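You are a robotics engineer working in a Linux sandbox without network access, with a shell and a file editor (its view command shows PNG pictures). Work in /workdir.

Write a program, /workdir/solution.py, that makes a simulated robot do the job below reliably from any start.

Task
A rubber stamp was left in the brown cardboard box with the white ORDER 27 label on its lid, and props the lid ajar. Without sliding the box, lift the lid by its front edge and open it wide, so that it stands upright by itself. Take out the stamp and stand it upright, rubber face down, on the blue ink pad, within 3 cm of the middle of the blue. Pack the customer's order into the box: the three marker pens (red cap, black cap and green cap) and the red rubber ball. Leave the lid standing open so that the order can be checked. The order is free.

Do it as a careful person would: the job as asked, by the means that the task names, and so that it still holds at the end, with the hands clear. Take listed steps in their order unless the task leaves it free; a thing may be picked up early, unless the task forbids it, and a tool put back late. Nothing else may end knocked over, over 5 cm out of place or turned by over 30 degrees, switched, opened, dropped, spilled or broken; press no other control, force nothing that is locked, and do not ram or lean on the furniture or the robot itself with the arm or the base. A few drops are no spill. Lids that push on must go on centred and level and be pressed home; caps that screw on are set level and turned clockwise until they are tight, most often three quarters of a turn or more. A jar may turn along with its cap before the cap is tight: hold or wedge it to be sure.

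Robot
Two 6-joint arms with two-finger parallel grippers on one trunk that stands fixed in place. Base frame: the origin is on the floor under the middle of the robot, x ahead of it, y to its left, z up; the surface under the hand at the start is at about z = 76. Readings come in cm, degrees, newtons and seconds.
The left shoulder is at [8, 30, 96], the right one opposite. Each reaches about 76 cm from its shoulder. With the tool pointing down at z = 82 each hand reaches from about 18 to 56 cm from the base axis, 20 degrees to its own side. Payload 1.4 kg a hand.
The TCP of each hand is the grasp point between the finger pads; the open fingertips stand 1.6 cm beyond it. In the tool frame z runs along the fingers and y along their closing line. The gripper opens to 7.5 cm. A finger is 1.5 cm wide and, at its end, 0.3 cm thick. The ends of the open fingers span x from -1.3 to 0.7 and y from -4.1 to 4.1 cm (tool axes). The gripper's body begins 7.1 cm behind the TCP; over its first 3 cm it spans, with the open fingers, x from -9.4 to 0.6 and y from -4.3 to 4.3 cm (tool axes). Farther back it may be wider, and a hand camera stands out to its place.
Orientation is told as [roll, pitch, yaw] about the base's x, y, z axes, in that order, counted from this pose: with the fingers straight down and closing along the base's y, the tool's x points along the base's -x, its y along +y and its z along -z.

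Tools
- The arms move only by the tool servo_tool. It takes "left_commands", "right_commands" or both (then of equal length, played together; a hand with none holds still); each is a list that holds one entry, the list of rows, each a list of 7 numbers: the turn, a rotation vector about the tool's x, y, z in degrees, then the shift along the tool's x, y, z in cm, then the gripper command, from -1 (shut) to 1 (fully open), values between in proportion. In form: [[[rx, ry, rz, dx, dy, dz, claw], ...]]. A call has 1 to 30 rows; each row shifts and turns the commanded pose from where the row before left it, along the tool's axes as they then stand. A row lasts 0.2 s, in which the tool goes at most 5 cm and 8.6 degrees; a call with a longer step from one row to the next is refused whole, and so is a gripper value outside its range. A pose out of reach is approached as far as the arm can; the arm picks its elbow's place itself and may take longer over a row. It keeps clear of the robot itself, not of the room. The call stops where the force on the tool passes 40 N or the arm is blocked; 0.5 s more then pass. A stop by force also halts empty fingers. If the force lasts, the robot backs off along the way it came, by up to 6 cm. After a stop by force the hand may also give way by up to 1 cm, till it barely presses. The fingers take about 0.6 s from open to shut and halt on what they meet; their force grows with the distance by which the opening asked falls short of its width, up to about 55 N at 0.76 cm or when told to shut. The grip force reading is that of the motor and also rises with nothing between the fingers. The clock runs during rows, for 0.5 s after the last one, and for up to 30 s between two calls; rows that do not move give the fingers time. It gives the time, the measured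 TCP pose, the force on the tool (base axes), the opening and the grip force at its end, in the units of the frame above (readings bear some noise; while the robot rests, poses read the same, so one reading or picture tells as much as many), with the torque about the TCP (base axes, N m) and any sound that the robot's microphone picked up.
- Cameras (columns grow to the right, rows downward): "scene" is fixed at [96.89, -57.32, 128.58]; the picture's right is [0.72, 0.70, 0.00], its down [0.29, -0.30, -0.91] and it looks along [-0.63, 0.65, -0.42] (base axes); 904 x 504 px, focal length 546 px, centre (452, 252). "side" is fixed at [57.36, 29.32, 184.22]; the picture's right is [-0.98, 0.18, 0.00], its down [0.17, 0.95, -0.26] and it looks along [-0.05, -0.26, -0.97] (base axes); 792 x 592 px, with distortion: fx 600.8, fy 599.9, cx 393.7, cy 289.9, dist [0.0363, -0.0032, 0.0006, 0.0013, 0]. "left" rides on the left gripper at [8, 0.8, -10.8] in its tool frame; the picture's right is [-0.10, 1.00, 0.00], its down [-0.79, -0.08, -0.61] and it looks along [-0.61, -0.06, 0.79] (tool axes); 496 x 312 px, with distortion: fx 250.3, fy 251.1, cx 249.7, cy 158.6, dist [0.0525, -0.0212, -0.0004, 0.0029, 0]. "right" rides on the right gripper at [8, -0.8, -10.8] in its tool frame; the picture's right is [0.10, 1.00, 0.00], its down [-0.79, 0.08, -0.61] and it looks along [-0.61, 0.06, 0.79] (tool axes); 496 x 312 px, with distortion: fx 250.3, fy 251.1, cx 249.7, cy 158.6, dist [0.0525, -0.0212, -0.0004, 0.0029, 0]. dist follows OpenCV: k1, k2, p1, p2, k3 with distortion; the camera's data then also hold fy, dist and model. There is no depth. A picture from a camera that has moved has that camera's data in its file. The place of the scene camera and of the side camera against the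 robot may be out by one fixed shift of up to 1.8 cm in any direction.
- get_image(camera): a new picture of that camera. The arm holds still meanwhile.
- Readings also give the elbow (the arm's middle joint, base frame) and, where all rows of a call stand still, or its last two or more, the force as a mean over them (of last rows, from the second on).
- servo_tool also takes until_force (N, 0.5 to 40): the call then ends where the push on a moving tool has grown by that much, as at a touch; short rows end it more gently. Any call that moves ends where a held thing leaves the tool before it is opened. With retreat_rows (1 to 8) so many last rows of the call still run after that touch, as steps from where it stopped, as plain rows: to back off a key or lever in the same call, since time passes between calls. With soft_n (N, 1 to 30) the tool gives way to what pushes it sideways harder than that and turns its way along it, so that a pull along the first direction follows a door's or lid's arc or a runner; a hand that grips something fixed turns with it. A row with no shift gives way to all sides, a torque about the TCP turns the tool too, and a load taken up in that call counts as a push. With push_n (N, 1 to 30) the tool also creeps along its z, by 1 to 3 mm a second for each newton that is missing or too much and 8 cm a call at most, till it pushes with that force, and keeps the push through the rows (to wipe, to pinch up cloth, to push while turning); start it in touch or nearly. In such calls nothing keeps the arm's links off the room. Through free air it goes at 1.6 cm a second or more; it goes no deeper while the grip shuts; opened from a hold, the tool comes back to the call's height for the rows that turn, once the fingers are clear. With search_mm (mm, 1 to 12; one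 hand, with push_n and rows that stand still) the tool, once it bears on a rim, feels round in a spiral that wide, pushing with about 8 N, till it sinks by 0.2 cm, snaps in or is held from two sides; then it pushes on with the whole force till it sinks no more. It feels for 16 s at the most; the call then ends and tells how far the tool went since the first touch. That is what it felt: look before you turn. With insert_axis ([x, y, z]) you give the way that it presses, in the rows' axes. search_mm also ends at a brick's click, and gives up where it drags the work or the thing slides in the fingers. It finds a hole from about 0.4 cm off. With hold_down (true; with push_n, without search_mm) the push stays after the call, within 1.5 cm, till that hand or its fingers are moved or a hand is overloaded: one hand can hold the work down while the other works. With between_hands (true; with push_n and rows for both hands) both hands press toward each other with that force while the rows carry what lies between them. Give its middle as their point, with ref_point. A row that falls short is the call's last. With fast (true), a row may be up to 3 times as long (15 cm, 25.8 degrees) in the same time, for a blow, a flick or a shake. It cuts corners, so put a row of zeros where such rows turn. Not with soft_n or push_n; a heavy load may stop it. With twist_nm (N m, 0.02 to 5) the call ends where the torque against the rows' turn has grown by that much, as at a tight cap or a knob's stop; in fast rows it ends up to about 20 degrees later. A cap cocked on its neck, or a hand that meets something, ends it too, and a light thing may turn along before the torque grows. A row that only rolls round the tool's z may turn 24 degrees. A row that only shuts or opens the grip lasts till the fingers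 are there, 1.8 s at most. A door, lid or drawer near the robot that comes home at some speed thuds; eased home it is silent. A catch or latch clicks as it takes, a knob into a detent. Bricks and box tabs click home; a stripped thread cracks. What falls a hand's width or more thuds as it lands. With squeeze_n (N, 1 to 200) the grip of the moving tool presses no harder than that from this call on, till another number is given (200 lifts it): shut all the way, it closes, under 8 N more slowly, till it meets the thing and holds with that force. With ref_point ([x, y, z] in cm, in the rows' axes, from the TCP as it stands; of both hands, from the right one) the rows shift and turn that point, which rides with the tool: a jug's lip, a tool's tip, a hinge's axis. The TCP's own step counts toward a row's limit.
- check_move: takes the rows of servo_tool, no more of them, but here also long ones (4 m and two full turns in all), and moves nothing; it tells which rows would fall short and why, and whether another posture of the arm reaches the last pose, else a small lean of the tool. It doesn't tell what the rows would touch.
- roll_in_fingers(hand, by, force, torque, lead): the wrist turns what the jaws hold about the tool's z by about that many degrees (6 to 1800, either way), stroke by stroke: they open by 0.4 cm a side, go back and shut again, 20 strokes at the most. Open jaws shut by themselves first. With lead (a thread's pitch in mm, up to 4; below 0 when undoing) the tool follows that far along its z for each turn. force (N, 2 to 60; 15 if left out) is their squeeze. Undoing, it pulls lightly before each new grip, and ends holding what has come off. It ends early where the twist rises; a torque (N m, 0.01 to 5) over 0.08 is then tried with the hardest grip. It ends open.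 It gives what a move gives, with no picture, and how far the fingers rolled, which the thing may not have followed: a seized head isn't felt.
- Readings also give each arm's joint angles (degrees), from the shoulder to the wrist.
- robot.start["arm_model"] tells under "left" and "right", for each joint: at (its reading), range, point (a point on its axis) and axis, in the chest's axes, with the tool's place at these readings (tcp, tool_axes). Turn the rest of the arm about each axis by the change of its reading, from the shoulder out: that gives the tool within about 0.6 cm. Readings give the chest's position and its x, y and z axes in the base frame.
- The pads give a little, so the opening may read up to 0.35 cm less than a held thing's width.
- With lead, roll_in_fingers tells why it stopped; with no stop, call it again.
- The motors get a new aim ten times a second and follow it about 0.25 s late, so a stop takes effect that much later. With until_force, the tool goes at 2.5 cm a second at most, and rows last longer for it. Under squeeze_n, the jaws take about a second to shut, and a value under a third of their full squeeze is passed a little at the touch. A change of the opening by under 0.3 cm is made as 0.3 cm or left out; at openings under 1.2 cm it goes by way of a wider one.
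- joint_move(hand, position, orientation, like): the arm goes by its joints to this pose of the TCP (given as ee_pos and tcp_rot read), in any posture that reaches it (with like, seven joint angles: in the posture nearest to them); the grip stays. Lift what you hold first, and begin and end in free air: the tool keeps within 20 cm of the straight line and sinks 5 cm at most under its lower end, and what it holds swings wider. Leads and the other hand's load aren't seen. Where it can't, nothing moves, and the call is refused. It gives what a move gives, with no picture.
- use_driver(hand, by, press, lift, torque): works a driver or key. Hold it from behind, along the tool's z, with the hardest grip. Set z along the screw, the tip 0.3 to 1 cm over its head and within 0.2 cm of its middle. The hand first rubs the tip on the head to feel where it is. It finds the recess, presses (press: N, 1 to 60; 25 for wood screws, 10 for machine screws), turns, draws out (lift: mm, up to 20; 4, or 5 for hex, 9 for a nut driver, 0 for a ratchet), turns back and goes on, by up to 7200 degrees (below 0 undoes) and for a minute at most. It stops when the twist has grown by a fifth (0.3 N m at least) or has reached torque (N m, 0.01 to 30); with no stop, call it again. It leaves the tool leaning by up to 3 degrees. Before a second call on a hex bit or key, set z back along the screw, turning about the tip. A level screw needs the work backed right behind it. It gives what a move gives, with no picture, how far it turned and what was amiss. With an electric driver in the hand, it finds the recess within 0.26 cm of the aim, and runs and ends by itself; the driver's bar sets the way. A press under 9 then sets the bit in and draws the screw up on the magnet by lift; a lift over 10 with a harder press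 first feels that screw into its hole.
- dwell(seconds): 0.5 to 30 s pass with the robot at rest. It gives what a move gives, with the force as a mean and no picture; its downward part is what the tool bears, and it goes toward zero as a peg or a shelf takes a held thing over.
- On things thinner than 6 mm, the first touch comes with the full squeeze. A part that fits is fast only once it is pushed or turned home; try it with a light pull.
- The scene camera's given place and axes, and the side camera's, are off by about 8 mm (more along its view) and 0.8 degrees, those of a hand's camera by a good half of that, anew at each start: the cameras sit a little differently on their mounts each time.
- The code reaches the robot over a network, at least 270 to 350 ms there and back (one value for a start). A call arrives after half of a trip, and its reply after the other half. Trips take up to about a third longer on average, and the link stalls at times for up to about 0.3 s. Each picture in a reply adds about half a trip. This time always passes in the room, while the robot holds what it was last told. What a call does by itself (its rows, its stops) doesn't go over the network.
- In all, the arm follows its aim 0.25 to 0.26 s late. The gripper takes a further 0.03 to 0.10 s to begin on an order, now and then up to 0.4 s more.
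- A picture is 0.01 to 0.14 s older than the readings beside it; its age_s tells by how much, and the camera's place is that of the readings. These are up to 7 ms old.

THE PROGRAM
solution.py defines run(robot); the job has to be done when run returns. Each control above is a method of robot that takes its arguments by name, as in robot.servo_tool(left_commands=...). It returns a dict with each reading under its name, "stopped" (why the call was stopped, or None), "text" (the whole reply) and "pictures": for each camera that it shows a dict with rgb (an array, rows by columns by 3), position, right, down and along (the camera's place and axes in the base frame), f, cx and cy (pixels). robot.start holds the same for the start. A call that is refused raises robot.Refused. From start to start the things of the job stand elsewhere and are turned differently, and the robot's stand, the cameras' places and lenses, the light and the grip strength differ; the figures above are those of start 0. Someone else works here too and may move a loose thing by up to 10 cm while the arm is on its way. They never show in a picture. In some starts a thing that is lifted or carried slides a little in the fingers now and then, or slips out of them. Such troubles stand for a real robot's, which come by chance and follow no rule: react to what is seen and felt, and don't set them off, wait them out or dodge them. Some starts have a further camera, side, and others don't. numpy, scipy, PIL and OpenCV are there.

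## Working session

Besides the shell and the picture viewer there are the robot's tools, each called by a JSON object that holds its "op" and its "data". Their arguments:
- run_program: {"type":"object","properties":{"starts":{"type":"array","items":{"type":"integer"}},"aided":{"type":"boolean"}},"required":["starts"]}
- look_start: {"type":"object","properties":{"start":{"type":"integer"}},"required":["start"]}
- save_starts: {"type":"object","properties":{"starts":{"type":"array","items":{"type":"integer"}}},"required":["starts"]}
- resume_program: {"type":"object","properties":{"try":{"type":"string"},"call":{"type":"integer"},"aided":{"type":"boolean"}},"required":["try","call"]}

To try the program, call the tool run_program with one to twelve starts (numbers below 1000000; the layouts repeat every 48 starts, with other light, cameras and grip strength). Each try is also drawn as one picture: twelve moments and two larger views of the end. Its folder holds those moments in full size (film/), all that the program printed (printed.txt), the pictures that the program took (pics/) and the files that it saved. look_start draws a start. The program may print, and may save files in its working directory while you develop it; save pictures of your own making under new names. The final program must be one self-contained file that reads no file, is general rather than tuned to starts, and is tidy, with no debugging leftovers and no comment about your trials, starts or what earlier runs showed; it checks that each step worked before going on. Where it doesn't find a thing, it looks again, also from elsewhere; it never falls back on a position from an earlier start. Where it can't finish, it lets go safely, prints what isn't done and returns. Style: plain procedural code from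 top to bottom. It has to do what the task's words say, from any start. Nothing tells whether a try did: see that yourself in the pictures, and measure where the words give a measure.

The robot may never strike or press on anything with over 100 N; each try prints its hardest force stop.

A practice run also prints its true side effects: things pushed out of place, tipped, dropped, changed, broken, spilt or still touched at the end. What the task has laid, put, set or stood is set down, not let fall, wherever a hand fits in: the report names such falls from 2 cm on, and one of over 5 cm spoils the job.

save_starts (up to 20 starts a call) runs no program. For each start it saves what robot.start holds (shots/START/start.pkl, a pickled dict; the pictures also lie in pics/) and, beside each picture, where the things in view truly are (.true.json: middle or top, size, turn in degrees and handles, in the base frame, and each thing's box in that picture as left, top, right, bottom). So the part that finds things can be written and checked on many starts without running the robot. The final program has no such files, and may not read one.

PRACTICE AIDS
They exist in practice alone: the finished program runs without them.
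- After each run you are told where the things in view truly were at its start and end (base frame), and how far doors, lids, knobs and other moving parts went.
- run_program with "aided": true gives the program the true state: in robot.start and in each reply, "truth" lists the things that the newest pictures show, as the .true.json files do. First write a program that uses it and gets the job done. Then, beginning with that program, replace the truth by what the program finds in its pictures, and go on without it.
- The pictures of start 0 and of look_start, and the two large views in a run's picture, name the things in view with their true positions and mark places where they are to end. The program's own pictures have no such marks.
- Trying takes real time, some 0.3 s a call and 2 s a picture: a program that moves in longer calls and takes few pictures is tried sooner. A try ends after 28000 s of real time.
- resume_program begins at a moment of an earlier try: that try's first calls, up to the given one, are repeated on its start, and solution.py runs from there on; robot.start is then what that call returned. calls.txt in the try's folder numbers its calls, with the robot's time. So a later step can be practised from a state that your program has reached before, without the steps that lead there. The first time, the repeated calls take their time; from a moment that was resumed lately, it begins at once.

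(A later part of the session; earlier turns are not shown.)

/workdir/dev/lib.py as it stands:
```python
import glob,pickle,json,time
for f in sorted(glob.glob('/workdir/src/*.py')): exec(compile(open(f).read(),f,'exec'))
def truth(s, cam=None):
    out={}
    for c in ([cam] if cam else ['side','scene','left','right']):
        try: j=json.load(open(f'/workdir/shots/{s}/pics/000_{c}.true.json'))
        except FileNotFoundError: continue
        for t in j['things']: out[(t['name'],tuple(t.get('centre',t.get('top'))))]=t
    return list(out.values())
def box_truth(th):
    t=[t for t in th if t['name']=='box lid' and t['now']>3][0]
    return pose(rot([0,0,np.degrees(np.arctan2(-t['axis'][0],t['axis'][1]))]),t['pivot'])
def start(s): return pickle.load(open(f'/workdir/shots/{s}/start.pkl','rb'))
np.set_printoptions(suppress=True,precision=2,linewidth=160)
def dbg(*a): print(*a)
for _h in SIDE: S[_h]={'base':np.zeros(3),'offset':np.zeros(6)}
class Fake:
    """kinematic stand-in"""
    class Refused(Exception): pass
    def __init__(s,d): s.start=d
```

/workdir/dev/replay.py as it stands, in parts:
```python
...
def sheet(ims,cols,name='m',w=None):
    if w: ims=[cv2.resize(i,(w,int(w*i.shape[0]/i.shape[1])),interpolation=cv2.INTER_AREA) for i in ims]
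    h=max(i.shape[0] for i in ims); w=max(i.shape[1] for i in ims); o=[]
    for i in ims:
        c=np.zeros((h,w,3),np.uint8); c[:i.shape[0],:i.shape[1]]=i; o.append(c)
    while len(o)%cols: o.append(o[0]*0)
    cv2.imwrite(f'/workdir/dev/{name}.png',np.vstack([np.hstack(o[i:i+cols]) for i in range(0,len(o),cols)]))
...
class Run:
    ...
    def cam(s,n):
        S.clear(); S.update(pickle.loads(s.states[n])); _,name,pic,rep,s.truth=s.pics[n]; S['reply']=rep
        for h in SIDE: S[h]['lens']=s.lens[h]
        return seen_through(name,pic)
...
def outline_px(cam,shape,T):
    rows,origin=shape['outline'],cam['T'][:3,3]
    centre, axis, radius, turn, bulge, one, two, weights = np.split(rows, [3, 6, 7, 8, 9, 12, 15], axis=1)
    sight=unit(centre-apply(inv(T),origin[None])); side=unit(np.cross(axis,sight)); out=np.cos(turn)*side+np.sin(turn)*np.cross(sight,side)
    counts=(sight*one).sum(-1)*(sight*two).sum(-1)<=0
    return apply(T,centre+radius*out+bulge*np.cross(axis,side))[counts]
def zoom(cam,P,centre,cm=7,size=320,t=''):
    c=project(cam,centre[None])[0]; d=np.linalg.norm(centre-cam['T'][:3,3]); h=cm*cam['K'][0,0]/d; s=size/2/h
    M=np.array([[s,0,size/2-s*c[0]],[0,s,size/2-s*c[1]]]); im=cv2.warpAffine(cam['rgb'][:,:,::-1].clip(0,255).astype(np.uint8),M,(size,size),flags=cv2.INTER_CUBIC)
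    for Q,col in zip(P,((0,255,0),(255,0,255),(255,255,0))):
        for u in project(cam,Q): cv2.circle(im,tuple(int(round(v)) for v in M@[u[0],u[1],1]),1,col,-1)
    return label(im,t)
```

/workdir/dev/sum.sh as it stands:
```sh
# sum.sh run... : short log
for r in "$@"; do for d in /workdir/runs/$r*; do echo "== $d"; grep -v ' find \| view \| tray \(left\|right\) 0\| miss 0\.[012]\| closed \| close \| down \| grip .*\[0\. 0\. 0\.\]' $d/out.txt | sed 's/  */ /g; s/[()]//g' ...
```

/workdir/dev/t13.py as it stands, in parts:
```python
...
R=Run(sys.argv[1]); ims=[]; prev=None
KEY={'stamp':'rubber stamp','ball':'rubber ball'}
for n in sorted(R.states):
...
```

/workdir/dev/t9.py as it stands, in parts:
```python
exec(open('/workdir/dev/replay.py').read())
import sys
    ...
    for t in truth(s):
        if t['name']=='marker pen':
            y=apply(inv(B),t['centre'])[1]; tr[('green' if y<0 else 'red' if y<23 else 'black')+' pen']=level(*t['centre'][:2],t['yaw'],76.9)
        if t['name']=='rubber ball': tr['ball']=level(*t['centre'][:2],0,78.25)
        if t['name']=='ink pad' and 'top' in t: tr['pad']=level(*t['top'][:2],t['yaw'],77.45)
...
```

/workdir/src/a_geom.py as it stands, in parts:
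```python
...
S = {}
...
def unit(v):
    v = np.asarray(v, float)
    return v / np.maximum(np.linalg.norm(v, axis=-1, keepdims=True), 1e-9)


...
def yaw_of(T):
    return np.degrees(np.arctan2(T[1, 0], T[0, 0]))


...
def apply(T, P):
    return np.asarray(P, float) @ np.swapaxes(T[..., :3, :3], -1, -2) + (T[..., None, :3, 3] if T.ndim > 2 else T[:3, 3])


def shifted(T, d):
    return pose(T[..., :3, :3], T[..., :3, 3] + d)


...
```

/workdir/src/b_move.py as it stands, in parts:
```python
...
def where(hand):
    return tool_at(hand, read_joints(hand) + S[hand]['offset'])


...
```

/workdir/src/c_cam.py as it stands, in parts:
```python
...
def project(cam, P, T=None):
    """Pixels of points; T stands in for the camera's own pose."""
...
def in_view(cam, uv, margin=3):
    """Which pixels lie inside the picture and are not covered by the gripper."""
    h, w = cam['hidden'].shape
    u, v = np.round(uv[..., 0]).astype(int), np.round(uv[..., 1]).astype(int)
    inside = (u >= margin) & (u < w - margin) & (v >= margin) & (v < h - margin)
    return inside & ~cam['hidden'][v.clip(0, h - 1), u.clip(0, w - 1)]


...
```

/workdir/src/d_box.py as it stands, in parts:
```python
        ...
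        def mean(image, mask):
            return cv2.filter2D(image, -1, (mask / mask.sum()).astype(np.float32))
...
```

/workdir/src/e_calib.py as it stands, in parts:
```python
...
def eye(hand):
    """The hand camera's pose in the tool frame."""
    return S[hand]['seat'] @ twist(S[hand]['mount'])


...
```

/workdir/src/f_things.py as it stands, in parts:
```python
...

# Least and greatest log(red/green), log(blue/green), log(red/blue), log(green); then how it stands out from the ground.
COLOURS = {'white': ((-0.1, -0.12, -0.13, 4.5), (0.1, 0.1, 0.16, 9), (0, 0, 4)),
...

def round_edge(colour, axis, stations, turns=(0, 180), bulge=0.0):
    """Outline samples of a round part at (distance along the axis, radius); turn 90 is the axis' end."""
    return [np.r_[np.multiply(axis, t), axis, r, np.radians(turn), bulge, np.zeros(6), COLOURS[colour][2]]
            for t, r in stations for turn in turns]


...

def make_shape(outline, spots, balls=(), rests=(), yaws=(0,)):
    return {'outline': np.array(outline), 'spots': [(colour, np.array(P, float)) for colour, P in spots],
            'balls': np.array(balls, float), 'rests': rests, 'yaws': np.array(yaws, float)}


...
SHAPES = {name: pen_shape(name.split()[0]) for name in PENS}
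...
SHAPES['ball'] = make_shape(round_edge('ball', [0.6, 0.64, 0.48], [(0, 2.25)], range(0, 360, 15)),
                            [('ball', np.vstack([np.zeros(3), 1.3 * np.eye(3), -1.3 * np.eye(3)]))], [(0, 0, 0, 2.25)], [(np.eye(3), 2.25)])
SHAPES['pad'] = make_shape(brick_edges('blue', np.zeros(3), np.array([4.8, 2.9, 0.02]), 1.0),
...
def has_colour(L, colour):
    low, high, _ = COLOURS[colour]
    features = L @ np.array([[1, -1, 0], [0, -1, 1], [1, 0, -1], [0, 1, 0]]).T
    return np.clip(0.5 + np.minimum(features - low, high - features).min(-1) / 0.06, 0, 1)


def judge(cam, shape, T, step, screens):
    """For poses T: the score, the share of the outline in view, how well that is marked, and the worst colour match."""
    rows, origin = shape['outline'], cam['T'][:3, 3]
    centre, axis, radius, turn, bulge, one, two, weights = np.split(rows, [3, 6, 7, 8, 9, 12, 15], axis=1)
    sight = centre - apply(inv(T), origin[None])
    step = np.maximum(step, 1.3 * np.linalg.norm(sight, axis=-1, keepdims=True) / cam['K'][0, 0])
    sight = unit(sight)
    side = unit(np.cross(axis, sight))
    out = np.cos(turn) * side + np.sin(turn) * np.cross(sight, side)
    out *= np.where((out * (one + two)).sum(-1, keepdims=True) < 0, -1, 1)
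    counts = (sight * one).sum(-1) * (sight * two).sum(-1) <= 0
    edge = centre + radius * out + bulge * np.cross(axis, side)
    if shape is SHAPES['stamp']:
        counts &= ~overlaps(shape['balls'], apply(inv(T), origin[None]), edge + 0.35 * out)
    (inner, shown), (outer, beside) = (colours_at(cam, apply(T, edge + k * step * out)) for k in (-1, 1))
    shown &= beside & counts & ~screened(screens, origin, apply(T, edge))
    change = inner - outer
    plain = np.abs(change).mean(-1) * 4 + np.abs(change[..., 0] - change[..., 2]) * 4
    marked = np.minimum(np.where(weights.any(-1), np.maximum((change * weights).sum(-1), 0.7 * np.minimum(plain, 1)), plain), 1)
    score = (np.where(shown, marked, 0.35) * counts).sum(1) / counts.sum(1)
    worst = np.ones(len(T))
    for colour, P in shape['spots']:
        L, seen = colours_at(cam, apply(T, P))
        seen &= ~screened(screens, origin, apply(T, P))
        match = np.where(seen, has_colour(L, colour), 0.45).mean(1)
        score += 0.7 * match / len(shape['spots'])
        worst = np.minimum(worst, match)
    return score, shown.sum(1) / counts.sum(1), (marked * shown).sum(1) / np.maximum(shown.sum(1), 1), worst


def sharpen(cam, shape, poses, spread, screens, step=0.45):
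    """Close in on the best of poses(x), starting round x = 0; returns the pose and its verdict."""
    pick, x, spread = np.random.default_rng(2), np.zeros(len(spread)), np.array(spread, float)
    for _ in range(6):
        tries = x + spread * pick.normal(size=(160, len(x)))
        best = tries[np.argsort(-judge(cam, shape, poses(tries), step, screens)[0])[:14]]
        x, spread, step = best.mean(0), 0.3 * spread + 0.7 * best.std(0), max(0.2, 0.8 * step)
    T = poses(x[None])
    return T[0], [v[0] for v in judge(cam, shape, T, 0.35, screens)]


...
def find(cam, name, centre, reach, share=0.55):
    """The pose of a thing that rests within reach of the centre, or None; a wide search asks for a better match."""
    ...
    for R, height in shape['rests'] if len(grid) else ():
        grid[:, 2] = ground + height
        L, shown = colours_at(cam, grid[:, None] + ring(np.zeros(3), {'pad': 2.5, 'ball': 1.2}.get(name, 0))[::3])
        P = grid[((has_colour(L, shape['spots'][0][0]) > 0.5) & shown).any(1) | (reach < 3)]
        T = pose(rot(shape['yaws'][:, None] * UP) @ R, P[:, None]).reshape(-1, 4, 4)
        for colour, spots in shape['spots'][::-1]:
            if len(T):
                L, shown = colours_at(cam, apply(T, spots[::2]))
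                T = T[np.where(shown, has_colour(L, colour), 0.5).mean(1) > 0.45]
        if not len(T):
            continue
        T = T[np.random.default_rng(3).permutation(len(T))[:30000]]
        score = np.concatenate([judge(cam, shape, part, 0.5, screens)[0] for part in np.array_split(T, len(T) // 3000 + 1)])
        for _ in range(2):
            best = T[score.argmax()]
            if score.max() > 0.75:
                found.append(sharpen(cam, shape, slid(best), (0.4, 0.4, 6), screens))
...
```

```bash
cd /workdir; sh dev/sum.sh 013 014 015 016
```

```text
== /workdir/runs/013_start0
[14 32s] left [ 0.17 0.39 -0.07 3.95 -1.19 3.5 ] [-0.28 0.19 -0.29] [-0.47 0.54 0.53 -0.01 0.06 -0.8 ] [70.11 -8.92 76.11] 0.57
[27 62s] right [ 0.28 0.23 0.2 0.64 -1.01 -0.62] [-0.05 0.01 -0.02] [ 0.26 -0.09 -0.18 0.09 0.65 -0.63] [70.78 -9.11 76.11] 0.66
[31 69s] hook right 0 0 76 90 0 10 82 90 98.0
[41 96s] risen 20.0
[44 109s] tip [-20.68 0.09 6.23]
[52 124s] lid 98.0
[61 151s] plan stamp left pad 5.55 6.0 tilt 50.61
[70 173s] grip stamp 3.01 [0. 0. 3.] [1.39 0.72 0.82 1. ] [1.36 0.71 0.79 1. ]
[70 173s] place stamp pad 2.42 [-109.19 -27.32 49.52 7.54] tilt 50.36
[89 219s] plan ball right tray 5.16 7.0 tilt 48.16
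[91 225s] plan ball right tray 5.41 7.0 tilt 45.75
[93 229s] plan ball right tray 6.12 7.0 tilt 45.75
[99 240s] plan ball right tray 5.82 7.0 tilt 46.6
[102 244s] plan ball right tray 5.57 7.0 tilt 44.73
[109 257s] TROUBLE the ball cannot be got between the fingers
[114 271s] plan ball right tray 5.37 7.0 tilt 37.46
[117 279s] plan ball right tray 6.39 7.0 tilt 43.56
[119 283s] plan ball right tray 6.01 7.0 tilt 47.18
[126 298s] TROUBLE the fingers have missed the ball
[133 318s] plan red pen right tray 3.91 4.4 tilt 23.84
[143 340s] grip red pen 1.61 [-0.2 0. 0. ] [1.22 0.32 0.87 1. ] [1.11 0.32 0.93 0.8 ]
[143 340s] place red pen tray 1.17 [ -0.16 -14.83 -4.71 0.99] tilt 23.8
[145 347s] grip red pen 1.61 [-0.2 -0.2 0. ] [1.12 0.32 0.79 0.8 ] [1.02 0.32 0.9 0.6 ]
[157 379s] plan black pen left tray 6.45 4.4 tilt 45.18
[159 384s] plan black pen left tray 9.69 3.2 tilt 42.2
[162 400s] plan black pen left tray 8.86 4.4 tilt 40.41
[171 417s] grip black pen 1.58 [ 1. -0.2 6. ] [1.39 0.61 0.91 1. ] [1.13 0.43 0.84 0.78]
[171 417s] place black pen tray 2.26 [ 2.73 -14.82 2.28 0.99] tilt 46.51
[174 429s] grip black pen 1.58 [0.4 0.2 3. ] [1.36 0.71 0.79 1. ] [1.2 0.57 0.62 1. ]
[174 429s] place black pen tray 2.26 [ -2.33 -13.47 2.26 0.99] tilt 49.49
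[176 431s] grip black pen 1.58 [ 0.4 -0.4 3. ] [1.44 0.82 0.82 1. ] [1.34 0.68 0.77 1. ]
[176 431s] place black pen tray 2.36 [ 2.73 -14.82 2.28 0.99] tilt 49.51
[178 434s] grip black pen 1.58 [0.2 0.2 3. ] [1.4 0.86 0.76 1. ] [1.33 0.68 0.76 1. ]
[178 434s] place black pen tray 2.65 [ -0.59 -15.01 2.23 0.99] tilt 49.6
[180 437s] grip black pen 1.58 [ 0.4 -0.2 3. ] [1.37 0.82 0.74 1. ] [1.31 0.68 0.73 1. ]
[180 437s] place black pen tray 3.79 [ 0.52 -14.08 2.33 0.99] tilt 50.67
[182 440s] grip black pen 1.58 [ 0.6 0.4 18. ] [1.52 0.86 0.9 1. ] [1.3 0.71 0.69 1. ]
[196 475s] plan red pen right tray 9.63 4.4 tilt 29.7
[204 499s] grip red pen 1.8 [0.2 0. 0. ] [1.32 0.64 0.77 1. ] [1.26 0.61 0.7 1. ]
[204 499s] place red pen tray 1.38 [ -2.34 -14.91 -4.67 0.99] tilt 30.11
[206 503s] grip red pen 1.8 [0.2 0.2 0. ] [1.3 0.61 0.76 1. ] [1.19 0.57 0.6 1. ]
[218 532s] plan green pen right tray 6.44 4.4 tilt 35.93
[226 548s] grip green pen 1.58 [-0.2 0. -3. ] [1.23 0.46 0.83 0.89] [1.13 0.46 0.83 0.74]
[226 548s] place green pen tray 3.34 [ -1.68 -13.1 -1.15 0.99] tilt 36.02
[228 553s] grip green pen 1.58 [ 1.8 -0.2 15. ] [1.31 0.82 0.72 0.9 ] [0.93 0.46 0.76 0.4 ]
[244 591s] plan ball right tray 6.84 7.0 tilt 35.36
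[246 598s] plan ball right tray 6.46 7.0 tilt 40.35
[252 609s] plan ball right tray 7.39 7.0 tilt 44.76
[259 625s] TROUBLE the fingers have missed the ball
[265 643s] plan ball right tray 7.17 7.0 tilt 34.64
[271 658s] plan ball right tray 8.73 7.0 tilt 45.47
[278 671s] plan ball right tray 6.65 7.0 tilt 47.42
[281 675s] plan ball right tray 7.41 7.0 tilt 42.09
[286 685s] plan ball right tray 8.44 6.0 tilt 48.67
[289 690s] TROUBLE the ball cannot be got between the fingers
[293 703s] plan ball right tray 7.61 7.0 tilt 42.49
[295 710s] plan ball right tray 7.39 7.0 tilt 44.76
[302 722s] plan ball right tray 7.24 7.0 tilt 47.04
[305 727s] plan ball right tray 8.74 6.0 tilt 37.46
[312 741s] TROUBLE the fingers have missed the ball
[316 754s] done ['ball']
cpu 90
== /workdir/runs/013_start14
[14 32s] left [-0.24 0.32 0.03 0.01 -1.63 -2.95] [ 0.47 0.25 -0.03] [ 0.11 -0.02 0.03 -0.29 -0.07 -0.16] [ 77.29 -14.45 76.1 ] 0.1
[27 60s] right [ 0.53 0.27 0.01 -0.13 1.86 3.59] [0.05 0.02 0.02] [-0.4 -0.15 0.22 -0.23 0.63 0.6 ] [ 76.71 -14.85 76.1 ] 0.11
[31 68s] hook right -4 0 72 -90 -4 0 94 -90 95.0
[42 94s] risen 19.0
[45 107s] tip [-20.75 -4.02 6.21]
[53 122s] lid 89.5
[62 150s] plan stamp right bench 11.31 6.0 tilt 41.34
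[72 176s] place stamp bench 4.63 [153.16 -27.35 15.4 6.1 ] tilt 41.61
[74 184s] grip stamp 2.99 [ 0. 0.4 -3. ] [1.54 0.78 0.98 1. ] [1.49 0.75 0.93 1. ]
[88 224s] plan stamp left pad 1.58 6.0 tilt 17.29
[96 243s] grip stamp 3.03 [ 0. 0.2 -3. ] [1.46 0.66 0.98 1. ] [1.43 0.62 0.97 0.99]
[96 243s] place stamp pad 0.87 [169.06 -21.52 40.73 7.55] tilt 16.88
[98 250s] grip stamp 3.03 [0. 0.2 0. ] [1.44 0.62 0.98 1. ] [1.41 0.62 0.93 1. ]
[110 278s] plan ball right tray 14.77 7.0 tilt 53.39
[113 300s] TROUBLE no way to bring the ball to the tray
[122 328s] plan ball right tray 14.73 7.0 tilt 53.39
[124 348s] TROUBLE no way to bring the ball to the tray
[128 366s] plan red pen right tray 3.74 4.4 tilt 25.68
[136 384s] grip red pen 1.56 [ 0. 0.2 -3. ] [1.28 0.46 1. 0.78] [1.18 0.46 0.83 0.78]
[136 384s] place red pen tray 1.19 [ -2.34 -14.91 -4.67 1. ] tilt 25.99
[138 392s] grip red pen 1.56 [0.2 0.2 0. ] [1.19 0.5 0.91 0.8 ] [1.11 0.46 0.78 0.6 ]
[152 428s] plan black pen right tray 7.04 4.4 tilt 44.3
[161 448s] grip black pen 1.56 [-0.2 -0.4 0. ] [1.2 0.36 0.77 1. ] [1.03 0.39 0.66 0.6 ]
[161 448s] place black pen tray 2.45 [178.31 -11.31 2.29 1. ] tilt 44.34
[163 456s] grip black pen 1.56 [-1. 0.4 9. ] [1.18 0.21 1. 0.97] [0.79 0.36 0.82 0.11]
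[163 456s] place black pen tray 2.45 [178.31 -11.31 2.29 1. ] tilt 44.34
[165 458s] grip black pen 1.56 [-0.6 -0.2 9. ] [1.13 0.18 1. 0.88] [0.73 0.36 0.8 0.04]
[165 458s] place black pen tray 2.45 [178.31 -11.31 2.29 1. ] tilt 44.34
[167 461s] grip black pen 1.56 [-1. 0.4 9. ] [1.12 0.18 0.91 0.9 ] [0.75 0.36 0.79 0.1 ]
[167 461s] place black pen tray 2.44 [178.31 -11.31 2.29 1. ] tilt 44.34
[169 464s] grip black pen 1.56 [-1.6 1.2 9. ] [1.19 0.25 1. 0.93] [0.7 0.32 0.74 0.04]
[169 464s] place black pen tray 2.84 [-179.05 -13.91 2.26 1. ] tilt 44.37
[171 466s] grip black pen 1.56 [-1. 0.4 9. ] [1.12 0.21 1. 0.82] [0.68 0.32 0.71 0.04]
[171 466s] tray right 12 [-4.21 2.58 -0.79] [1.23 0.55 0.78 0.91]
[183 500s] plan red pen right tray 10.44 4.4 tilt 40.63
[188 520s] plan red pen right tray 10.4 4.4 tilt 44.39
[198 541s] miss 0.32
[201 548s] grip red pen 1.56 [ 0. 0. -3.] [1.09 0.32 0.68 0.8 ] [0.85 0.29 0.83 0.42]
[201 548s] place red pen tray 2.06 [ 0.16 -10.94 -4.61 1. ] tilt 45.33
[202 552s] TROUBLE a move was stopped: fell short
[204 554s] grip red pen 1.56 [ 0. 0.4 -6. ] [1.1 0.36 0.74 0.77] [0.88 0.29 0.83 0.52]
[204 554s] place red pen bench 3.98 [ 28.77 -33.53 16.33 0.8 ] tilt 45.31
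[206 561s] grip red pen 1.56 [-0.4 0. 0. ] [1.2 0.29 0.88 1. ] [0.95 0.29 0.72 0.4 ]
[219 593s] plan red pen right tray 4.82 4.4 tilt 40.06
[229 613s] grip red pen 1.56 [ 0. -0.2 -3. ] [1.25 0.43 0.85 0.96] [1.12 0.43 0.87 0.62]
[229 613s] place red pen tray 1.44 [ -0.16 -14.83 -4.71 1. ] tilt 40.63
[231 620s] grip red pen 1.56 [ 0.2 0.2 -3. ] [1.13 0.5 0.93 0.6 ] [0.98 0.43 0.85 0.6 ]
[231 620s] tray right 12 [-21.76 10.29 -8.82] [1.16 0.69 0.74 0.77]
[244 655s] plan green pen right tray 8.87 4.4 tilt 44.27
[249 665s] plan green pen right tray 9.01 4.4 tilt 43.34
[252 675s] plan green pen right tray 8.91 4.4 tilt 40.83
[261 692s] grip green pen 1.56 [-0.2 0. -3. ] [1.26 0.43 0.84 1. ] [1.15 0.43 0.87 0.65]
[261 692s] place green pen tray 5.61 [ 1.14 -14.55 -1.01 1. ] tilt 40.97
[263 697s] grip green pen 1.56 [ 2.4 1.2 36. ] [1.37 0.96 0.68 1. ] [0.9 0.43 0.72 0.56]
[263 697s] tray right 12 [-27.27 8.46 -9.25] [1.16 0.67 0.7 0.82]
[276 734s] plan ball left bench 24.0 7.0 tilt 8.03
[285 767s] grip ball 4.11 [0. 0.2 0. ] [1.42 0.58 0.98 1. ] [1.38 0.54 0.95 1. ]
[285 767s] place ball bench 3.45 [-115.23 -33.75 18.34 2.15] tilt 12.45
[288 776s] grip ball 4.11 [0.2 0.2 0. ] [1.42 0.58 0.98 1. ] [1.31 0.5 0.88 1. ]
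[306 817s] plan ball right tray 13.54 6.0 tilt 42.49
[311 842s] plan ball right tray 12.9 6.0 tilt 41.82
[314 852s] plan ball right tray 9.85 6.0 tilt 33.83
[324 875s] place ball tray 12.16 [ 58.13 -13.9 6.97 2.35] tilt 47.96
[326 883s] grip ball 4.11 [0. 0.2 0. ] [0.98 0.54 0.95 0.43] [0.77 0.5 0.79 0.29]
[341 923s] done []
cpu 178
== /workdir/runs/013_start28
[14 34s] left [ 0.5 0.45 -0.02 1.61 0.18 -2.24] [0.38 0.17 0.02] [-0.1 -0.13 -0.26 -0.5 0.49 -0.39] [ 51.08 -57.24 76.1 ] -44.58
[28 65s] right [ 0.33 0.14 0.71 3.82 -0.97 1.02] [ 0.15 -0.01 -0.1 ] [-0.02 -0.22 -0.02 -0.34 0.14 0.99] [ 49.1 -57.09 76.13] -44.
[34 85s] hook right 7.5 0 76 90 7.5 0 82 90 98.0
[45 106s] risen 21.0
[48 120s] tip [-20.36 7.37 6.26]
[56 134s] lid 97.5
[64 159s] plan stamp right pad 3.45 6.0 tilt 41.82
[73 179s] place stamp pad 1.62 [ 63.74 -26.21 45.07 7.52] tilt 42.08
[76 188s] grip stamp 2.99 [ 0.2 0. -3. ] [1.51 0.71 1. 1. ] [1.48 0.66 1. 1. ]
[92 219s] plan ball right tray 2.97 7.0 tilt 20.95
[101 238s] grip ball 4.12 [-0.4 0.2 0. ] [1.4 0.54 1. 1. ] [1.33 0.54 0.98 0.91]
[101 238s] place ball tray 1.13 [-123.22 -9.95 6.62 2.32] tilt 6.14
[104 251s] grip ball 4.12 [0. 0.2 0. ] [1.42 0.58 0.98 1. ] [1.39 0.54 0.98 1. ]
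[116 280s] plan red pen right tray 1.8 4.4 tilt 4.77
[127 300s] grip red pen 1.59 [ 0. -0.2 0. ] [1.33 0.46 0.95 1. ] [1.28 0.46 1. 0.8 ]
[127 300s] place red pen tray 0.27 [ -0.16 -14.83 -4.71 0.97] tilt 5.04
[140 332s] plan black pen right tray 2.37 4.4 tilt 5.86
[149 349s] grip black pen 1.57 [0.2 0. 0. ] [1.35 0.5 1. 0.91] [1.28 0.43 1. 0.87]
[149 349s] place black pen tray 0.73 [179.9 -14.49 2.38 0.97] tilt 5.44
[151 356s] grip black pen 1.57 [ 0.4 1.6 30. ] [1.4 0.61 0.98 0.92] [1.09 0.43 0.96 0.4 ]
[151 356s] place black pen tray 1.67 [179.9 -14.49 2.38 0.97] tilt 35.4
[153 360s] grip black pen 1.57 [ 0.4 0. 12. ] [1.37 0.71 0.91 0.8 ] [1.16 0.61 0.84 0.47]
[153 360s] place black pen tray 2.06 [179.9 -14.49 2.38 0.97] tilt 47.39
[155 362s] tray right 12 [-1.15 8.59 -0.24] [0.99 0.47 0.72 0.67]
[165 388s] TROUBLE a move was stopped: fell short
[170 401s] plan green pen right tray 4.78 4.4 tilt 0.88
[180 420s] grip green pen 1.59 [ 0. 0. -3.] [1.16 0.39 1. 0.61] [1.07 0.39 0.93 0.6 ]
[180 420s] place green pen tray 2.5 [ -1.68 -13.1 -1.15 0.97] tilt 1.01
[191 446s] done []
cpu 53
== /workdir/runs/013_start8
[14 31s] left [-0.1 0.26 -0.03 0.16 -0.58 0.53] [-0.39 -0.57 -0.1 ] [ 0.08 -0.13 -0.16 0.08 0.14 0.65] [76.15 -5.5 76.1 ] -0.03
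[27 60s] right [-0.39 -0.01 0.29 -0.41 -1.95 -2.34] [-0.02 -0.02 0.01] [-0.2 0.51 0.34 0.4 0.05 -0.07] [76.52 -5.01 76.1 ] 0.01
[31 66s] hook right -7.5 0 72 -90 -7.5 0 94 -90 92.0
[43 99s] risen 20.0
[46 112s] tip [-20.6 -7.56 6.25]
[54 125s] lid 91.5
[63 154s] plan stamp left pad 7.19 6.0 tilt 59.76
[71 183s] grip stamp 3.01 [-0.2 0.2 9. ] [1.35 0.7 0.78 1. ] [1.21 0.59 0.69 0.88]
[71 183s] place stamp pad 2.32 [-156.25 -32.09 53.4 7.55] tilt 59.53
[74 193s] grip stamp 3.01 [-0.2 0.4 9. ] [1.39 0.7 0.84 1. ] [1.24 0.59 0.75 0.87]
[88 223s] plan ball left tray 12.32 7.0 tilt 37.86
[97 247s] grip ball 4.12 [0.2 0. 0. ] [1.4 0.58 0.95 1. ] [1.37 0.58 0.89 1. ]
[97 247s] place ball tray 10.09 [-49.33 -11.9 6.46 2.35] tilt 45.26
[99 255s] grip ball 4.12 [-0.2 0.4 0. ] [1.44 0.62 0.98 1. ] [1.37 0.54 0.94 1. ]
[111 285s] plan red pen left tray 6.38 4.4 tilt 41.76
[116 296s] plan red pen left tray 6.76 4.4 tilt 39.19
[123 307s] plan red pen left tray 6.86 4.4 tilt 43.56
[126 311s] plan red pen left tray 6.74 4.4 tilt 45.74
[134 325s] grip red pen 1.55 [-0.2 0.2 -3. ] [1.25 0.43 0.85 0.98] [1.07 0.43 0.75 0.6 ]
[134 325s] place red pen tray 3.38 [ -0.59 -15.01 2.23 1. ] tilt 42.85
[136 331s] grip red pen 1.55 [0. 0.4 0. ] [1.08 0.43 0.8 0.75] [1.03 0.43 0.7 0.68]
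[152 376s] plan black pen left tray 13.18 4.4 tilt 47.67
[158 393s] plan black pen left tray 13.0 4.4 tilt 48.15
[168 413s] grip black pen 1.58 [-1.4 -0.2 3. ] [1.28 0.71 0.67 1. ] [1.07 0.39 0.78 0.73]
[168 413s] place black pen tray 8.43 [175.09 -15.02 -1.22 1. ] tilt 48.49
[171 422s] grip black pen 1.58 [ 0.4 -0.2 -6. ] [0.92 0.46 0.64 0.41] [0.63 0.39 0.85 0.07]
[183 457s] plan green pen right tray 6.62 4.4 tilt 35.93
[192 474s] grip green pen 1.58 [ 0. 0. -6.] [1.25 0.46 0.78 0.99] [1.14 0.43 0.78 0.73]
[192 474s] place green pen tray 3.63 [ 0.4 -13.32 -4.89 1. ] tilt 36.37
[194 479s] grip green pen 1.58 [ 2.4 1.8 36. ] [1.41 1. 0.74 0.92] [0.92 0.46 0.8 0.4 ]
[204 504s] done []
cpu 72
== /workdir/runs/014*
== /workdir/runs/015*
== /workdir/runs/016*grep: /workdir/runs/014*/out.txt: No such file or directory
grep: /workdir/runs/015*/out.txt: No such file or directory
grep: /workdir/runs/016*/out.txt: No such file or directory
```

```bash
cd /workdir; cat > dev/t15.py <<'E'
# t15.py run name calls... : overlay of estimate after this look (green) and truth (magenta)
exec(open('/workdir/dev/replay.py').read())
import sys
R=Run(sys.argv[1]); name=sys.argv[2].replace('_',' '); ims=[]
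KEY={'stamp':'rubber stamp','ball':'rubber ball','pad':'ink pad'}
_d=dbg
for n in [int(a) for a in sys.argv[3:]]:
    c=R.cam(n); T0=S['things'].get(name); print(n,end=' ')
    T=find(c,name,T0[:3,3],2.5,.4)
    if T is None: T=find(c,name,T0[:3,3],13,.7)
    tr=[t.get('centre',t.get('top')) for t in (R.truth or []) if t['name']==KEY.get(name,'marker pen')]
    print('    was',T0[:3,3],'truth',min(tr,key=lambda p:np.linalg.norm(p-T0[:3,3])) if tr else None,'eye',c['T'][:3,3])
    ims.append(zoom(c,[outline_px(c,SHAPES[name],x) for x in (T,T0) if x is not None],T0[:3,3],7 if name=='ball' else 10,t=n))
sheet(ims,4)
E
python3 dev/t15.py 013_start0 ball 88 91 93 97 99 102 104 113 117 119 121 123 2>&1| sed 's/array//g; s/  */ /g' | tail -30; grep -n 'closed\|miss' runs/013_start0/out.txt | head
```

```text
88 find ball left (([42.6, 18.8, 78.2]), -1, ([1.7, 1. , 1. , 1. ]))
 was [42.5 18.81 78.25] truth [43.8, 18.0, 78.2] eye [ 34.21 8.89 111.62]
91 find ball right (([43.3, 21. , 78.2]), -2, ([1.37, 1. , 0.87, 0.71]))
 was [42.62 18.8 78.25] truth [43.8, 18.0, 78.2] eye [36.5 0.27 87.39]
93 find ball right (([43.5, 21.3, 78.2]), -1, ([1.38, 1. , 0.78, 0.86]))
 was [43.35 20.98 78.25] truth [43.8, 18.0, 78.2] eye [36.09 3.03 88.28]
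Traceback (most recent call last):
 File "/workdir/dev/t15.py", line 8, in <module>
 c=R.cam(n); T0=S['things'].get(name); print(n,end=' ')
 File "<string>", line 31, in cam
KeyError: 97
37:[67 166s] miss 0.04
38:[68 169s] closed 3.01 32.1
80:[125 295s] miss 0.14
81:[126 298s] closed 3.44 18.4
82:[126 298s] TROUBLE the fingers have missed the ball
95:[140 335s] miss 0.19
96:[141 338s] closed 1.61 26.3
116:[168 412s] miss 0.06
117:[169 414s] closed 1.58 27.3
143:[201 493s] miss 0.16
```

```bash
cd /workdir; sed -i 's/^for n in \[int(a) for a in sys.argv\[3:\]\]:/for n in [n for n in sorted(R.states) if any(int(a.split("-")[0])<=n<=int(a.split("-")[-1]) for a in sys.argv[3:])]:/' dev/t15.py; python3 dev/t15.py 013_start0 ball 88-124 2>&1| sed 's/array//g; s/  */ /g' | cut -c1-100 | tail -40
```

```text
88 find ball left (([42.6, 18.8, 78.2]), -1, ([1.7, 1. , 1. , 1. ]))
 was [42.5 18.81 78.25] truth [43.8, 18.0, 78.2] eye [ 34.21 8.89 111.62]
91 find ball right (([43.3, 21. , 78.2]), -2, ([1.37, 1. , 0.87, 0.71]))
 was [42.62 18.8 78.25] truth [43.8, 18.0, 78.2] eye [36.5 0.27 87.39]
93 find ball right (([43.5, 21.3, 78.2]), -1, ([1.38, 1. , 0.78, 0.86]))
 was [43.35 20.98 78.25] truth [43.8, 18.0, 78.2] eye [36.09 3.03 88.28]
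95 find ball right (([43.6, 21.3, 78.2]), -2, ([1.39, 1. , 0.79, 0.86]))
 was [43.54 21.3 78.25] truth [43.8, 18.0, 78.2] eye [36.31 3.29 88.14]
98 find ball right (([44.5, 23. , 78.2]), -3, ([1.34, 1. , 0.84, 0.71]))
 was [43.55 21.28 78.25] truth [43.8, 18.0, 78.2] eye [37.38 5.86 83.22]
102 find ball right (([43.2, 21.3, 78.2]), 4, ([1.41, 1. , 0.81, 0.86]))
 was [44.46 23.05 78.25] truth [43.8, 18.0, 78.2] eye [38.36 4.7 87.52]
104 find ball right (([44.2, 21. , 78.2]), 15, ([1.47, 1. , 0.87, 0.86]))
 was [43.19 21.28 78.25] truth [43.8, 18.0, 78.2] eye [31.96 5.83 87.71]
108 find ball right (([45.5, 23.6, 78.2]), 6, ([1.34, 1. , 0.74, 0.86]))
 was [44.21 21.05 78.25] truth [43.8, 18.0, 78.2] eye [34.4 7.69 83.32]
113 find ball left (([42.5, 18.7, 78.2]), -8, ([1.7, 1. , 1. , 1. ]))
 was [45.51 23.56 78.25] truth [43.8, 18.0, 78.2] eye [ 32.75 31.21 108.7 ]
117 find ball right (([43.5, 20.5, 78.2]), 18, ([1.5 , 1. , 0.9 , 0.86]))
 was [42.51 18.73 78.25] truth [43.8, 18.0, 78.2] eye [32.23 3.8 90.7 ]
119 find ball right (([43.2, 21.1, 78.2]), 6, ([1.41, 1. , 0.81, 0.86]))
 was [43.51 20.5 78.25] truth [43.8, 18.0, 78.2] eye [41.38 1.59 88.87]
121 find ball right (([44.4, 21.3, 78.2]), -7, ([1.43, 1. , 0.83, 0.86]))
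 was [43.23 21.07 78.25] truth [43.8, 18.0, 78.2] eye [31.85 5.07 87.52]
123 find ball right (([44.5, 23.4, 78.2]), -14, ([1.35, 1. , 0.65, 1. ]))
find ball right (([45.7, 24.6, 78.2]), -6, ([1.36, 1. , 0.66, 1. ]))
 was [44.41 21.32 78.25] truth [43.8, 18.0, 78.2] eye [34.65 7.63 82.87]
```

View /workdir/dev/m.png

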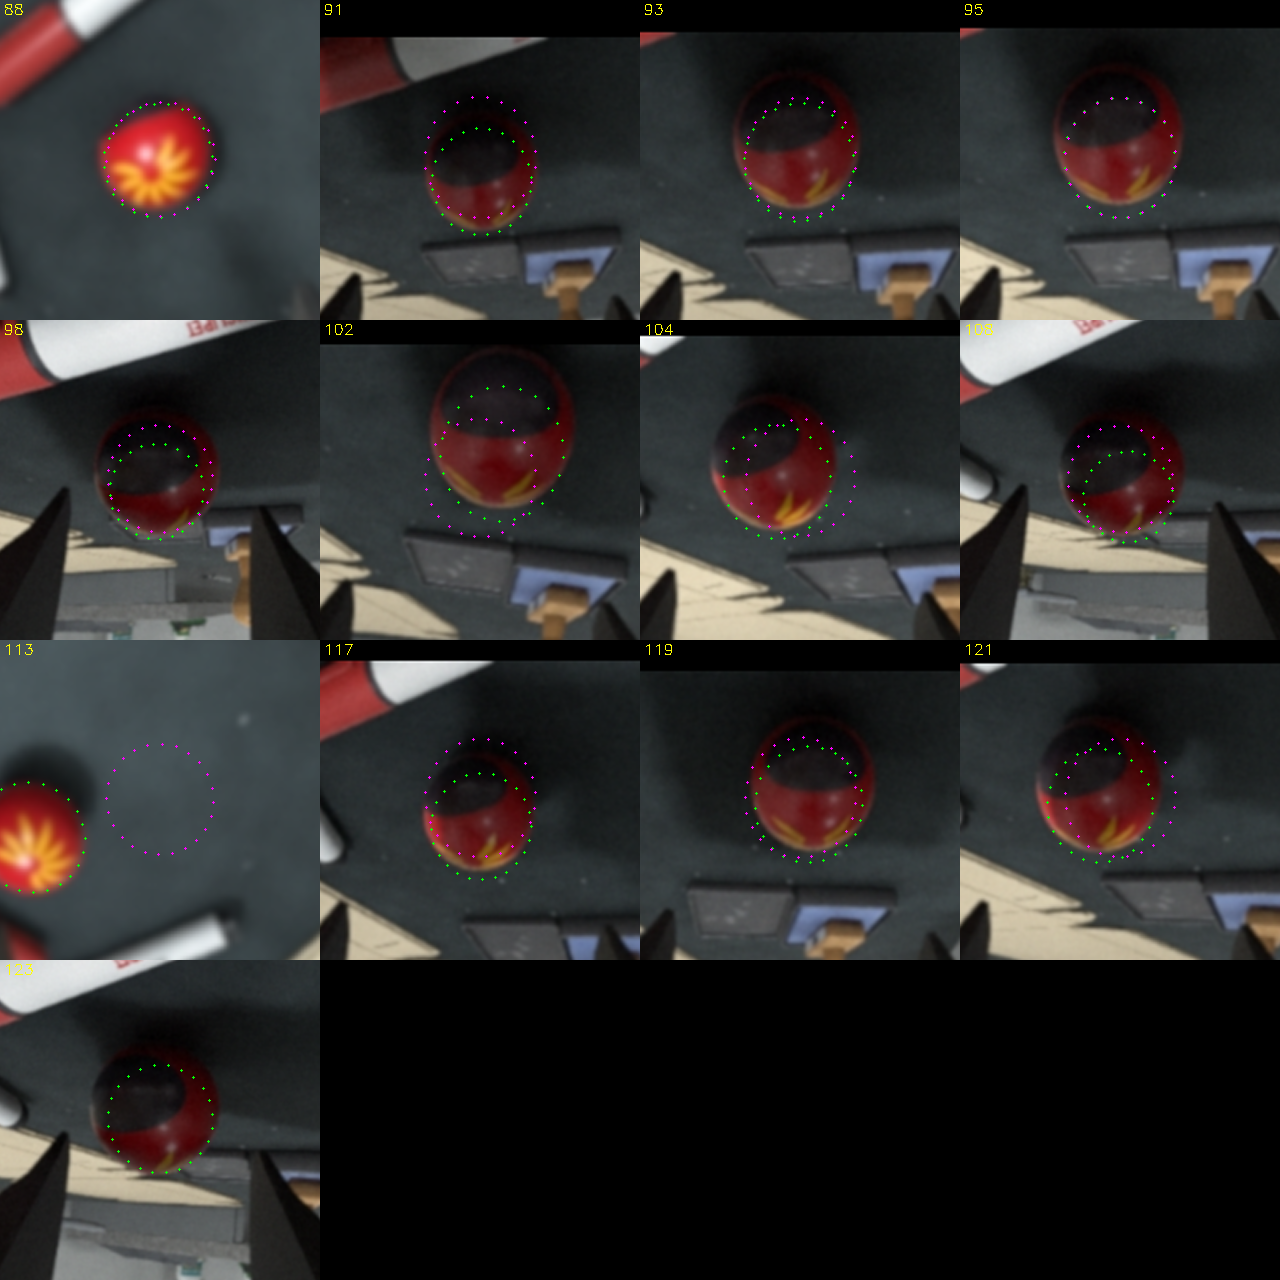

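```bash
cd /workdir; python3 - <<'E'
s=open('src/f_things.py').read()
old=s[s.index("# Least and greatest log"):s.index("def round_edge")]
s=s.replace(old,'''# Least and greatest log(red/green), log(blue/green), log(red/blue) and log(green) of a colour.
COLOURS = {'white': ((-0.1, -0.12, -0.13, 4.2), (0.1, 0.1, 0.16, 9)),
           'red': ((0.33, -0.25, 0.3, 0), (9, 0.2, 9, 9)),
           'green': ((-9, -9, -0.4, 0), (-0.14, -0.12, 0.3, 9)),
           'black': ((-0.09, -0.11, -0.13, 0), (0.12, 0.12, 0.16, 4.85)),
           'ball': ((0.2, -9, 0.45, 0), (9, 0.25, 9, 9)),
           'blue': ((-9, 0.2, -9, 0), (-0.1, 9, -0.42, 9)),
           'wood': ((0.16, -0.8, 0.41, 0), (0.6, -0.21, 1.3, 9)),
           'card': ((0.02, -0.45, 0.15, 0), (0.35, -0.1, 0.7, 9))}

# How a colour stands out from the ground: two sets of weights for the log colours, and the most that any other edge counts.
CONTRASTS = {'white': (0, 0, 4, -5, 0, 5, -1), 'red': (3, -3, 0) * 2 + (-1,), 'green': (-3, 6, -3) * 2 + (-1,),
             'black': (0,) * 6 + (1,), 'ball': (4, -2, -2) * 2 + (-1,), 'blue': (-3.5, 0, 3.5) * 2 + (-1,),
             'wood': (5, 0, -5) * 2 + (0.7,), 'card': (0,) * 6 + (1,)}


''')
s=s.replace("COLOURS[colour][2]","CONTRASTS[colour]").replace("low, high, _ = COLOURS","low, high = COLOURS")
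s=s.replace("centre, axis, radius, turn, bulge, one, two, weights = np.split(rows, [3, 6, 7, 8, 9, 12, 15], axis=1)","centre, axis, radius, turn, bulge, one, two, first, second, most = np.split(rows, [3, 6, 7, 8, 9, 12, 15, 18, 21], axis=1)")
old=s[s.index("    marked = np.minimum(np.where"):s.index("    score = (np.where(shown")]
s=s.replace(old,"    marked = np.max([(change * first).sum(-1), (change * second).sum(-1), np.minimum(plain, most[:, 0])], 0).clip(-0.5, 1)\n")
s=s.replace("        match = np.where(seen, has_colour(L, colour), 0.45).mean(1)\n","        match = np.minimum(np.where(seen, has_colour(L, colour), 0.45).mean(1) / shape['plain'], 1)\n")
s=s.replace('''def make_shape(outline, spots, balls=(), rests=(), yaws=(0,)):
    return {'outline': np.array(outline), 'spots': [(colour, np.array(P, float)) for colour, P in spots],
''','''def make_shape(outline, spots, balls=(), rests=(), yaws=(0,), plain=1.0):
    """Rests are the turns and heights in which the thing can lie; plain is the share of it that is sure to show its colour."""
    return {'outline': np.array(outline), 'spots': [(colour, np.array(P, float)) for colour, P in spots], 'plain': plain,
''')
s=s.replace('''[('ball', np.vstack([np.zeros(3), 1.3 * np.eye(3), -1.3 * np.eye(3)]))], [(0, 0, 0, 2.25)], [(np.eye(3), 2.25)])''','''[('ball', 1.9 * unit(list(itertools.product((-1, 0, 1), repeat=3))))], [(0, 0, 0, 2.25)], [(np.eye(3), 2.25)], plain=0.45)''')
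s=s.replace(".mean(1) > 0.45]",".mean(1) > 0.45 * shape['plain']]")
s=s.replace("for _ in range(6):\n        tries","for _ in range(8):\n        tries").replace("max(0.2, 0.8 * step)","max(0.13, 0.8 * step)")
open('src/f_things.py','w').write(s)
s=open('dev/replay.py').read()
s=s.replace("one, two, weights = np.split(rows, [3, 6, 7, 8, 9, 12, 15], axis=1)","one, two, weights = np.split(rows, [3, 6, 7, 8, 9, 12, 15], axis=1)")
open('dev/replay.py','w').write(s)
E
cat > dev/bench.py <<'E'
# bench.py runs...: tracking accuracy of find() in hand pictures, against truth less the arm's local bias
exec(open('/workdir/dev/replay.py').read())
import sys
def dbg(*a): S['v']=a[3][2] if a[0]=='find' else None
KEY={'stamp':'rubber stamp','ball':'rubber ball'}
only=sys.argv[1].split(',') if sys.argv[1]!='all' else None
allr={}
for run in sys.argv[2:]:
    R=Run(run); rows=[]
    for n in sorted(R.states):
        c=R.cam(n); h=c['hand']
        if not h or S[h]['holds'] or not R.truth or S['lid']<60: continue
        for name,T0 in list(S['things'].items()):
            if name=='pad' or (only and name.split()[-1] not in only): continue
            tr=[t for t in R.truth if t['name']==KEY.get(name,'marker pen')]
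            if not tr: continue
            t=min(tr,key=lambda t:np.linalg.norm((t['centre']-T0[:3,3])[:2])); p=np.array(t['centre'],float)
            if np.linalg.norm((p-T0[:3,3])[:2])>(8 if name in KEY else 2): continue
            p[2]=T0[2,3]; sight=c['T'][:3,3]-p; d=np.linalg.norm(sight)
            if d>45 or sight[2]/d<.12 or in_view(c,project(c,apply(shifted(T0,p-T0[:3,3]),SHAPES[name]['outline'][:,:3]))).mean()<.7: continue
            S['v']=None; T=find(c,name,p,2.5,.4); v=S['v']
            a=0 if T is None or name=='ball' else (yaw_of(T)-t['yaw']+90)%180-90
            rows.append((n,h,name,p,None if T is None else (T[:3,3]-p)[:2],a,d,sight[2]/d,np.array(v if v is not None else [0]*4)))
    for n,h,name,p,e,a,d,el,v in rows:
        k=name.split()[-1]
        if e is None:
            if v[1]>.55 or v[0]==0: print(run,n,h,name,'MISS d%.0f el%.2f'%(d,el),v)
            continue
        b=np.median([r[4] for r in rows if r[1]==h and r[4] is not None and np.linalg.norm(r[3]-p)<25],0); err=np.linalg.norm(e-b)
        allr.setdefault(k,[]).append([err,abs(a),d,v[2]])
        if err>1.0 or abs(a)>12: print(run,n,h,name,'ERR',e-b,round(a),'d%.0f el%.2f'%(d,el),v)
for k,v in allr.items(): v=np.array(v); print(k,len(v),'median',np.median(v,0),'p90',np.percentile(v[:,:2],90,axis=0),'near',np.median(v[v[:,2]<22,:2],0))
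E
export OMP_NUM_THREADS=1 OPENBLAS_NUM_THREADS=1
(python3 dev/bench.py all 013_start0 013_start8 012 > /tmp/a.txt 2>&1 & python3 dev/bench.py all 013_start14 013_start28 > /tmp/b.txt 2>&1; wait); cat /tmp/a.txt /tmp/b.txt | sed 's/013_start//; s/  */ /g'
```

```text
0 63 left green pen MISS d42 el0.31 [0 0 0 0]
0 65 left green pen MISS d37 el0.23 [0 0 0 0]
0 93 right stamp ERR [0.09 2.28] 2 d38 el0.12 [1.47 0.72 0.95 0.98]
0 119 right stamp ERR [-0.27 2.67] 6 d39 el0.14 [1.69 1. 0.99 1. ]
0 138 right red pen ERR [ 0.88 -0.57] 1 d20 el0.59 [1.64 1. 0.94 1. ]
0 167 left ball ERR [-1.08 -0.72] 0 d19 el0.29 [1.7 1. 1. 1. ]
0 167 left red pen MISS d45 el0.15 [0 0 0 0]
0 222 right black pen MISS d41 el0.21 [0 0 0 0]
0 222 right red pen MISS d36 el0.24 [0 0 0 0]
0 246 right stamp ERR [0.16 1.95] 9 d39 el0.21 [1.41 0.55 1. 1. ]
0 248 right stamp ERR [0.15 1.5 ] -2 d37 el0.17 [1.3 0.53 0.95 0.79]
0 255 right stamp ERR [0.45 2.44] 3 d36 el0.13 [1.55 0.84 0.94 0.99]
0 268 right stamp ERR [-0.52 2.33] 5 d39 el0.20 [1.7 1. 1. 1. ]
0 281 right ball ERR [0.36 1.09] 0 d16 el0.56 [1.53 0.79 0.95 1. ]
0 283 right stamp ERR [-0.24 2.34] 4 d38 el0.14 [1.68 1. 0.99 0.99]
0 297 right stamp ERR [0.16 2.62] 2 d38 el0.13 [1.58 0.88 0.96 1. ]
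8 93 left black pen ERR [-0.1 -2.2] 51 d28 el0.28 [1.37 0.93 0.73 0.91]
8 115 left black pen ERR [ 0.68 -3.19] -88 d25 el0.24 [1.49 1. 0.79 1. ]
8 130 left black pen ERR [-0.91 0.54] -6 d28 el0.19 [1.34 0.75 0.9 0.67]
8 157 left black pen ERR [ 2.32 -1.58] 11 d16 el0.29 [1.5 0.93 0.84 0.99]
8 164 left black pen ERR [ 2.45 -1.62] 30 d16 el0.27 [1.53 0.96 0.84 1. ]
8 185 right red pen MISS d37 el0.33 [0 0 0 0]
8 185 right black pen MISS d35 el0.36 [0 0 0 0]
8 188 right red pen MISS d34 el0.22 [0 0 0 0]
8 188 right black pen MISS d31 el0.24 [0 0 0 0]
012 65 left green pen MISS d41 el0.37 [0 0 0 0]
012 67 left green pen MISS d37 el0.28 [0 0 0 0]
012 113 right ball MISS d29 el0.87 [1.41 1. 0.71 1. ]
012 126 right ball ERR [ 0.84 -0.7 ] 0 d32 el0.40 [1.38 0.5 1. 1. ]
012 152 left ball MISS d39 el0.72 [1.38 1. 0.68 1. ]
012 155 right stamp ERR [0.63 1.88] -73 d40 el0.23 [1.35 0.56 0.97 0.86]
012 161 right stamp ERR [0.47 1.86] -61 d39 el0.24 [1.5 0.77 0.96 0.93]
012 182 right ball MISS d34 el0.85 [1.4 1. 0.7 1. ]
012 187 right ball MISS d41 el0.29 [1.27 0.62 0.7 1. ]
012 187 right red pen MISS d37 el0.36 [0 0 0 0]
012 187 right black pen MISS d35 el0.38 [0 0 0 0]
012 191 right red pen MISS d34 el0.24 [0 0 0 0]
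012 191 right black pen MISS d32 el0.26 [0 0 0 0]
ball 61 median [ 0.19 0. 21.29 0.95] p90 [0.47 0. ] near [0.19 0. ]
pen 90 median [ 0.27 0.92 31.81 0.99] p90 [0.76 3.91] near [0.43 0.53]
stamp 22 median [ 0.53 2.51 36.13 0.98] p90 [2.47 8.36] near [0.05 2.74]
14 83 left stamp ERR [-0.08 -0.34] -22 d32 el0.93 [1.56 1. 0.95 0.74]
14 87 left stamp ERR [ 0.29 -0.23] -62 d32 el0.93 [1.58 1. 0.93 0.88]
14 154 right ball ERR [-1.49 1.42] 0 d40 el0.25 [1.7 1. 1. 1. ]
14 154 right stamp ERR [0.41 1.5 ] -58 d36 el0.12 [1.37 0.59 0.98 0.85]
14 157 right ball ERR [-1.5 1.45] 0 d37 el0.12 [1.62 1. 0.92 1. ]
14 185 right red pen MISS d24 el0.50 [0 0 0 0]
14 190 right red pen MISS d24 el0.46 [0 0 0 0]
14 194 right red pen MISS d19 el0.31 [0 0 0 0]
14 222 right black pen MISS d35 el0.34 [0 0 0 0]
14 225 right black pen MISS d32 el0.21 [0 0 0 0]
14 246 right black pen MISS d43 el0.24 [0 0 0 0]
14 248 right black pen MISS d40 el0.14 [0 0 0 0]
14 248 right red pen MISS d36 el0.15 [0 0 0 0]
14 252 right red pen MISS d37 el0.29 [0 0 0 0]
14 254 right black pen MISS d37 el0.31 [0 0 0 0]
14 256 right black pen MISS d33 el0.20 [0 0 0 0]
14 310 right stamp ERR [0.9 2.09] -81 d38 el0.13 [1.29 0.58 0.92 0.84]
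28 66 right black pen ERR [-1.16 -1.14] -16 d44 el0.35 [1.28 0.64 1. 0.45]
28 68 right red pen ERR [-1.33 2.7 ] -51 d41 el0.26 [1.01 0.46 0.73 0.62]
28 172 right ball ERR [ 2.38 -0.47] 0 d43 el0.43 [1.25 0.54 0.72 1. ]
stamp 29 median [ 0.34 2.44 33.82 1. ] p90 [ 0.65 28.8 ] near [0.19 1.92]
pen 48 median [ 0.23 0.64 30.76 1. ] p90 [0.62 3.83] near [0.33 0.47]
ball 28 median [ 0.22 0. 31.96 1. ] p90 [1.05 0. ] near [0.22 0. ]
```

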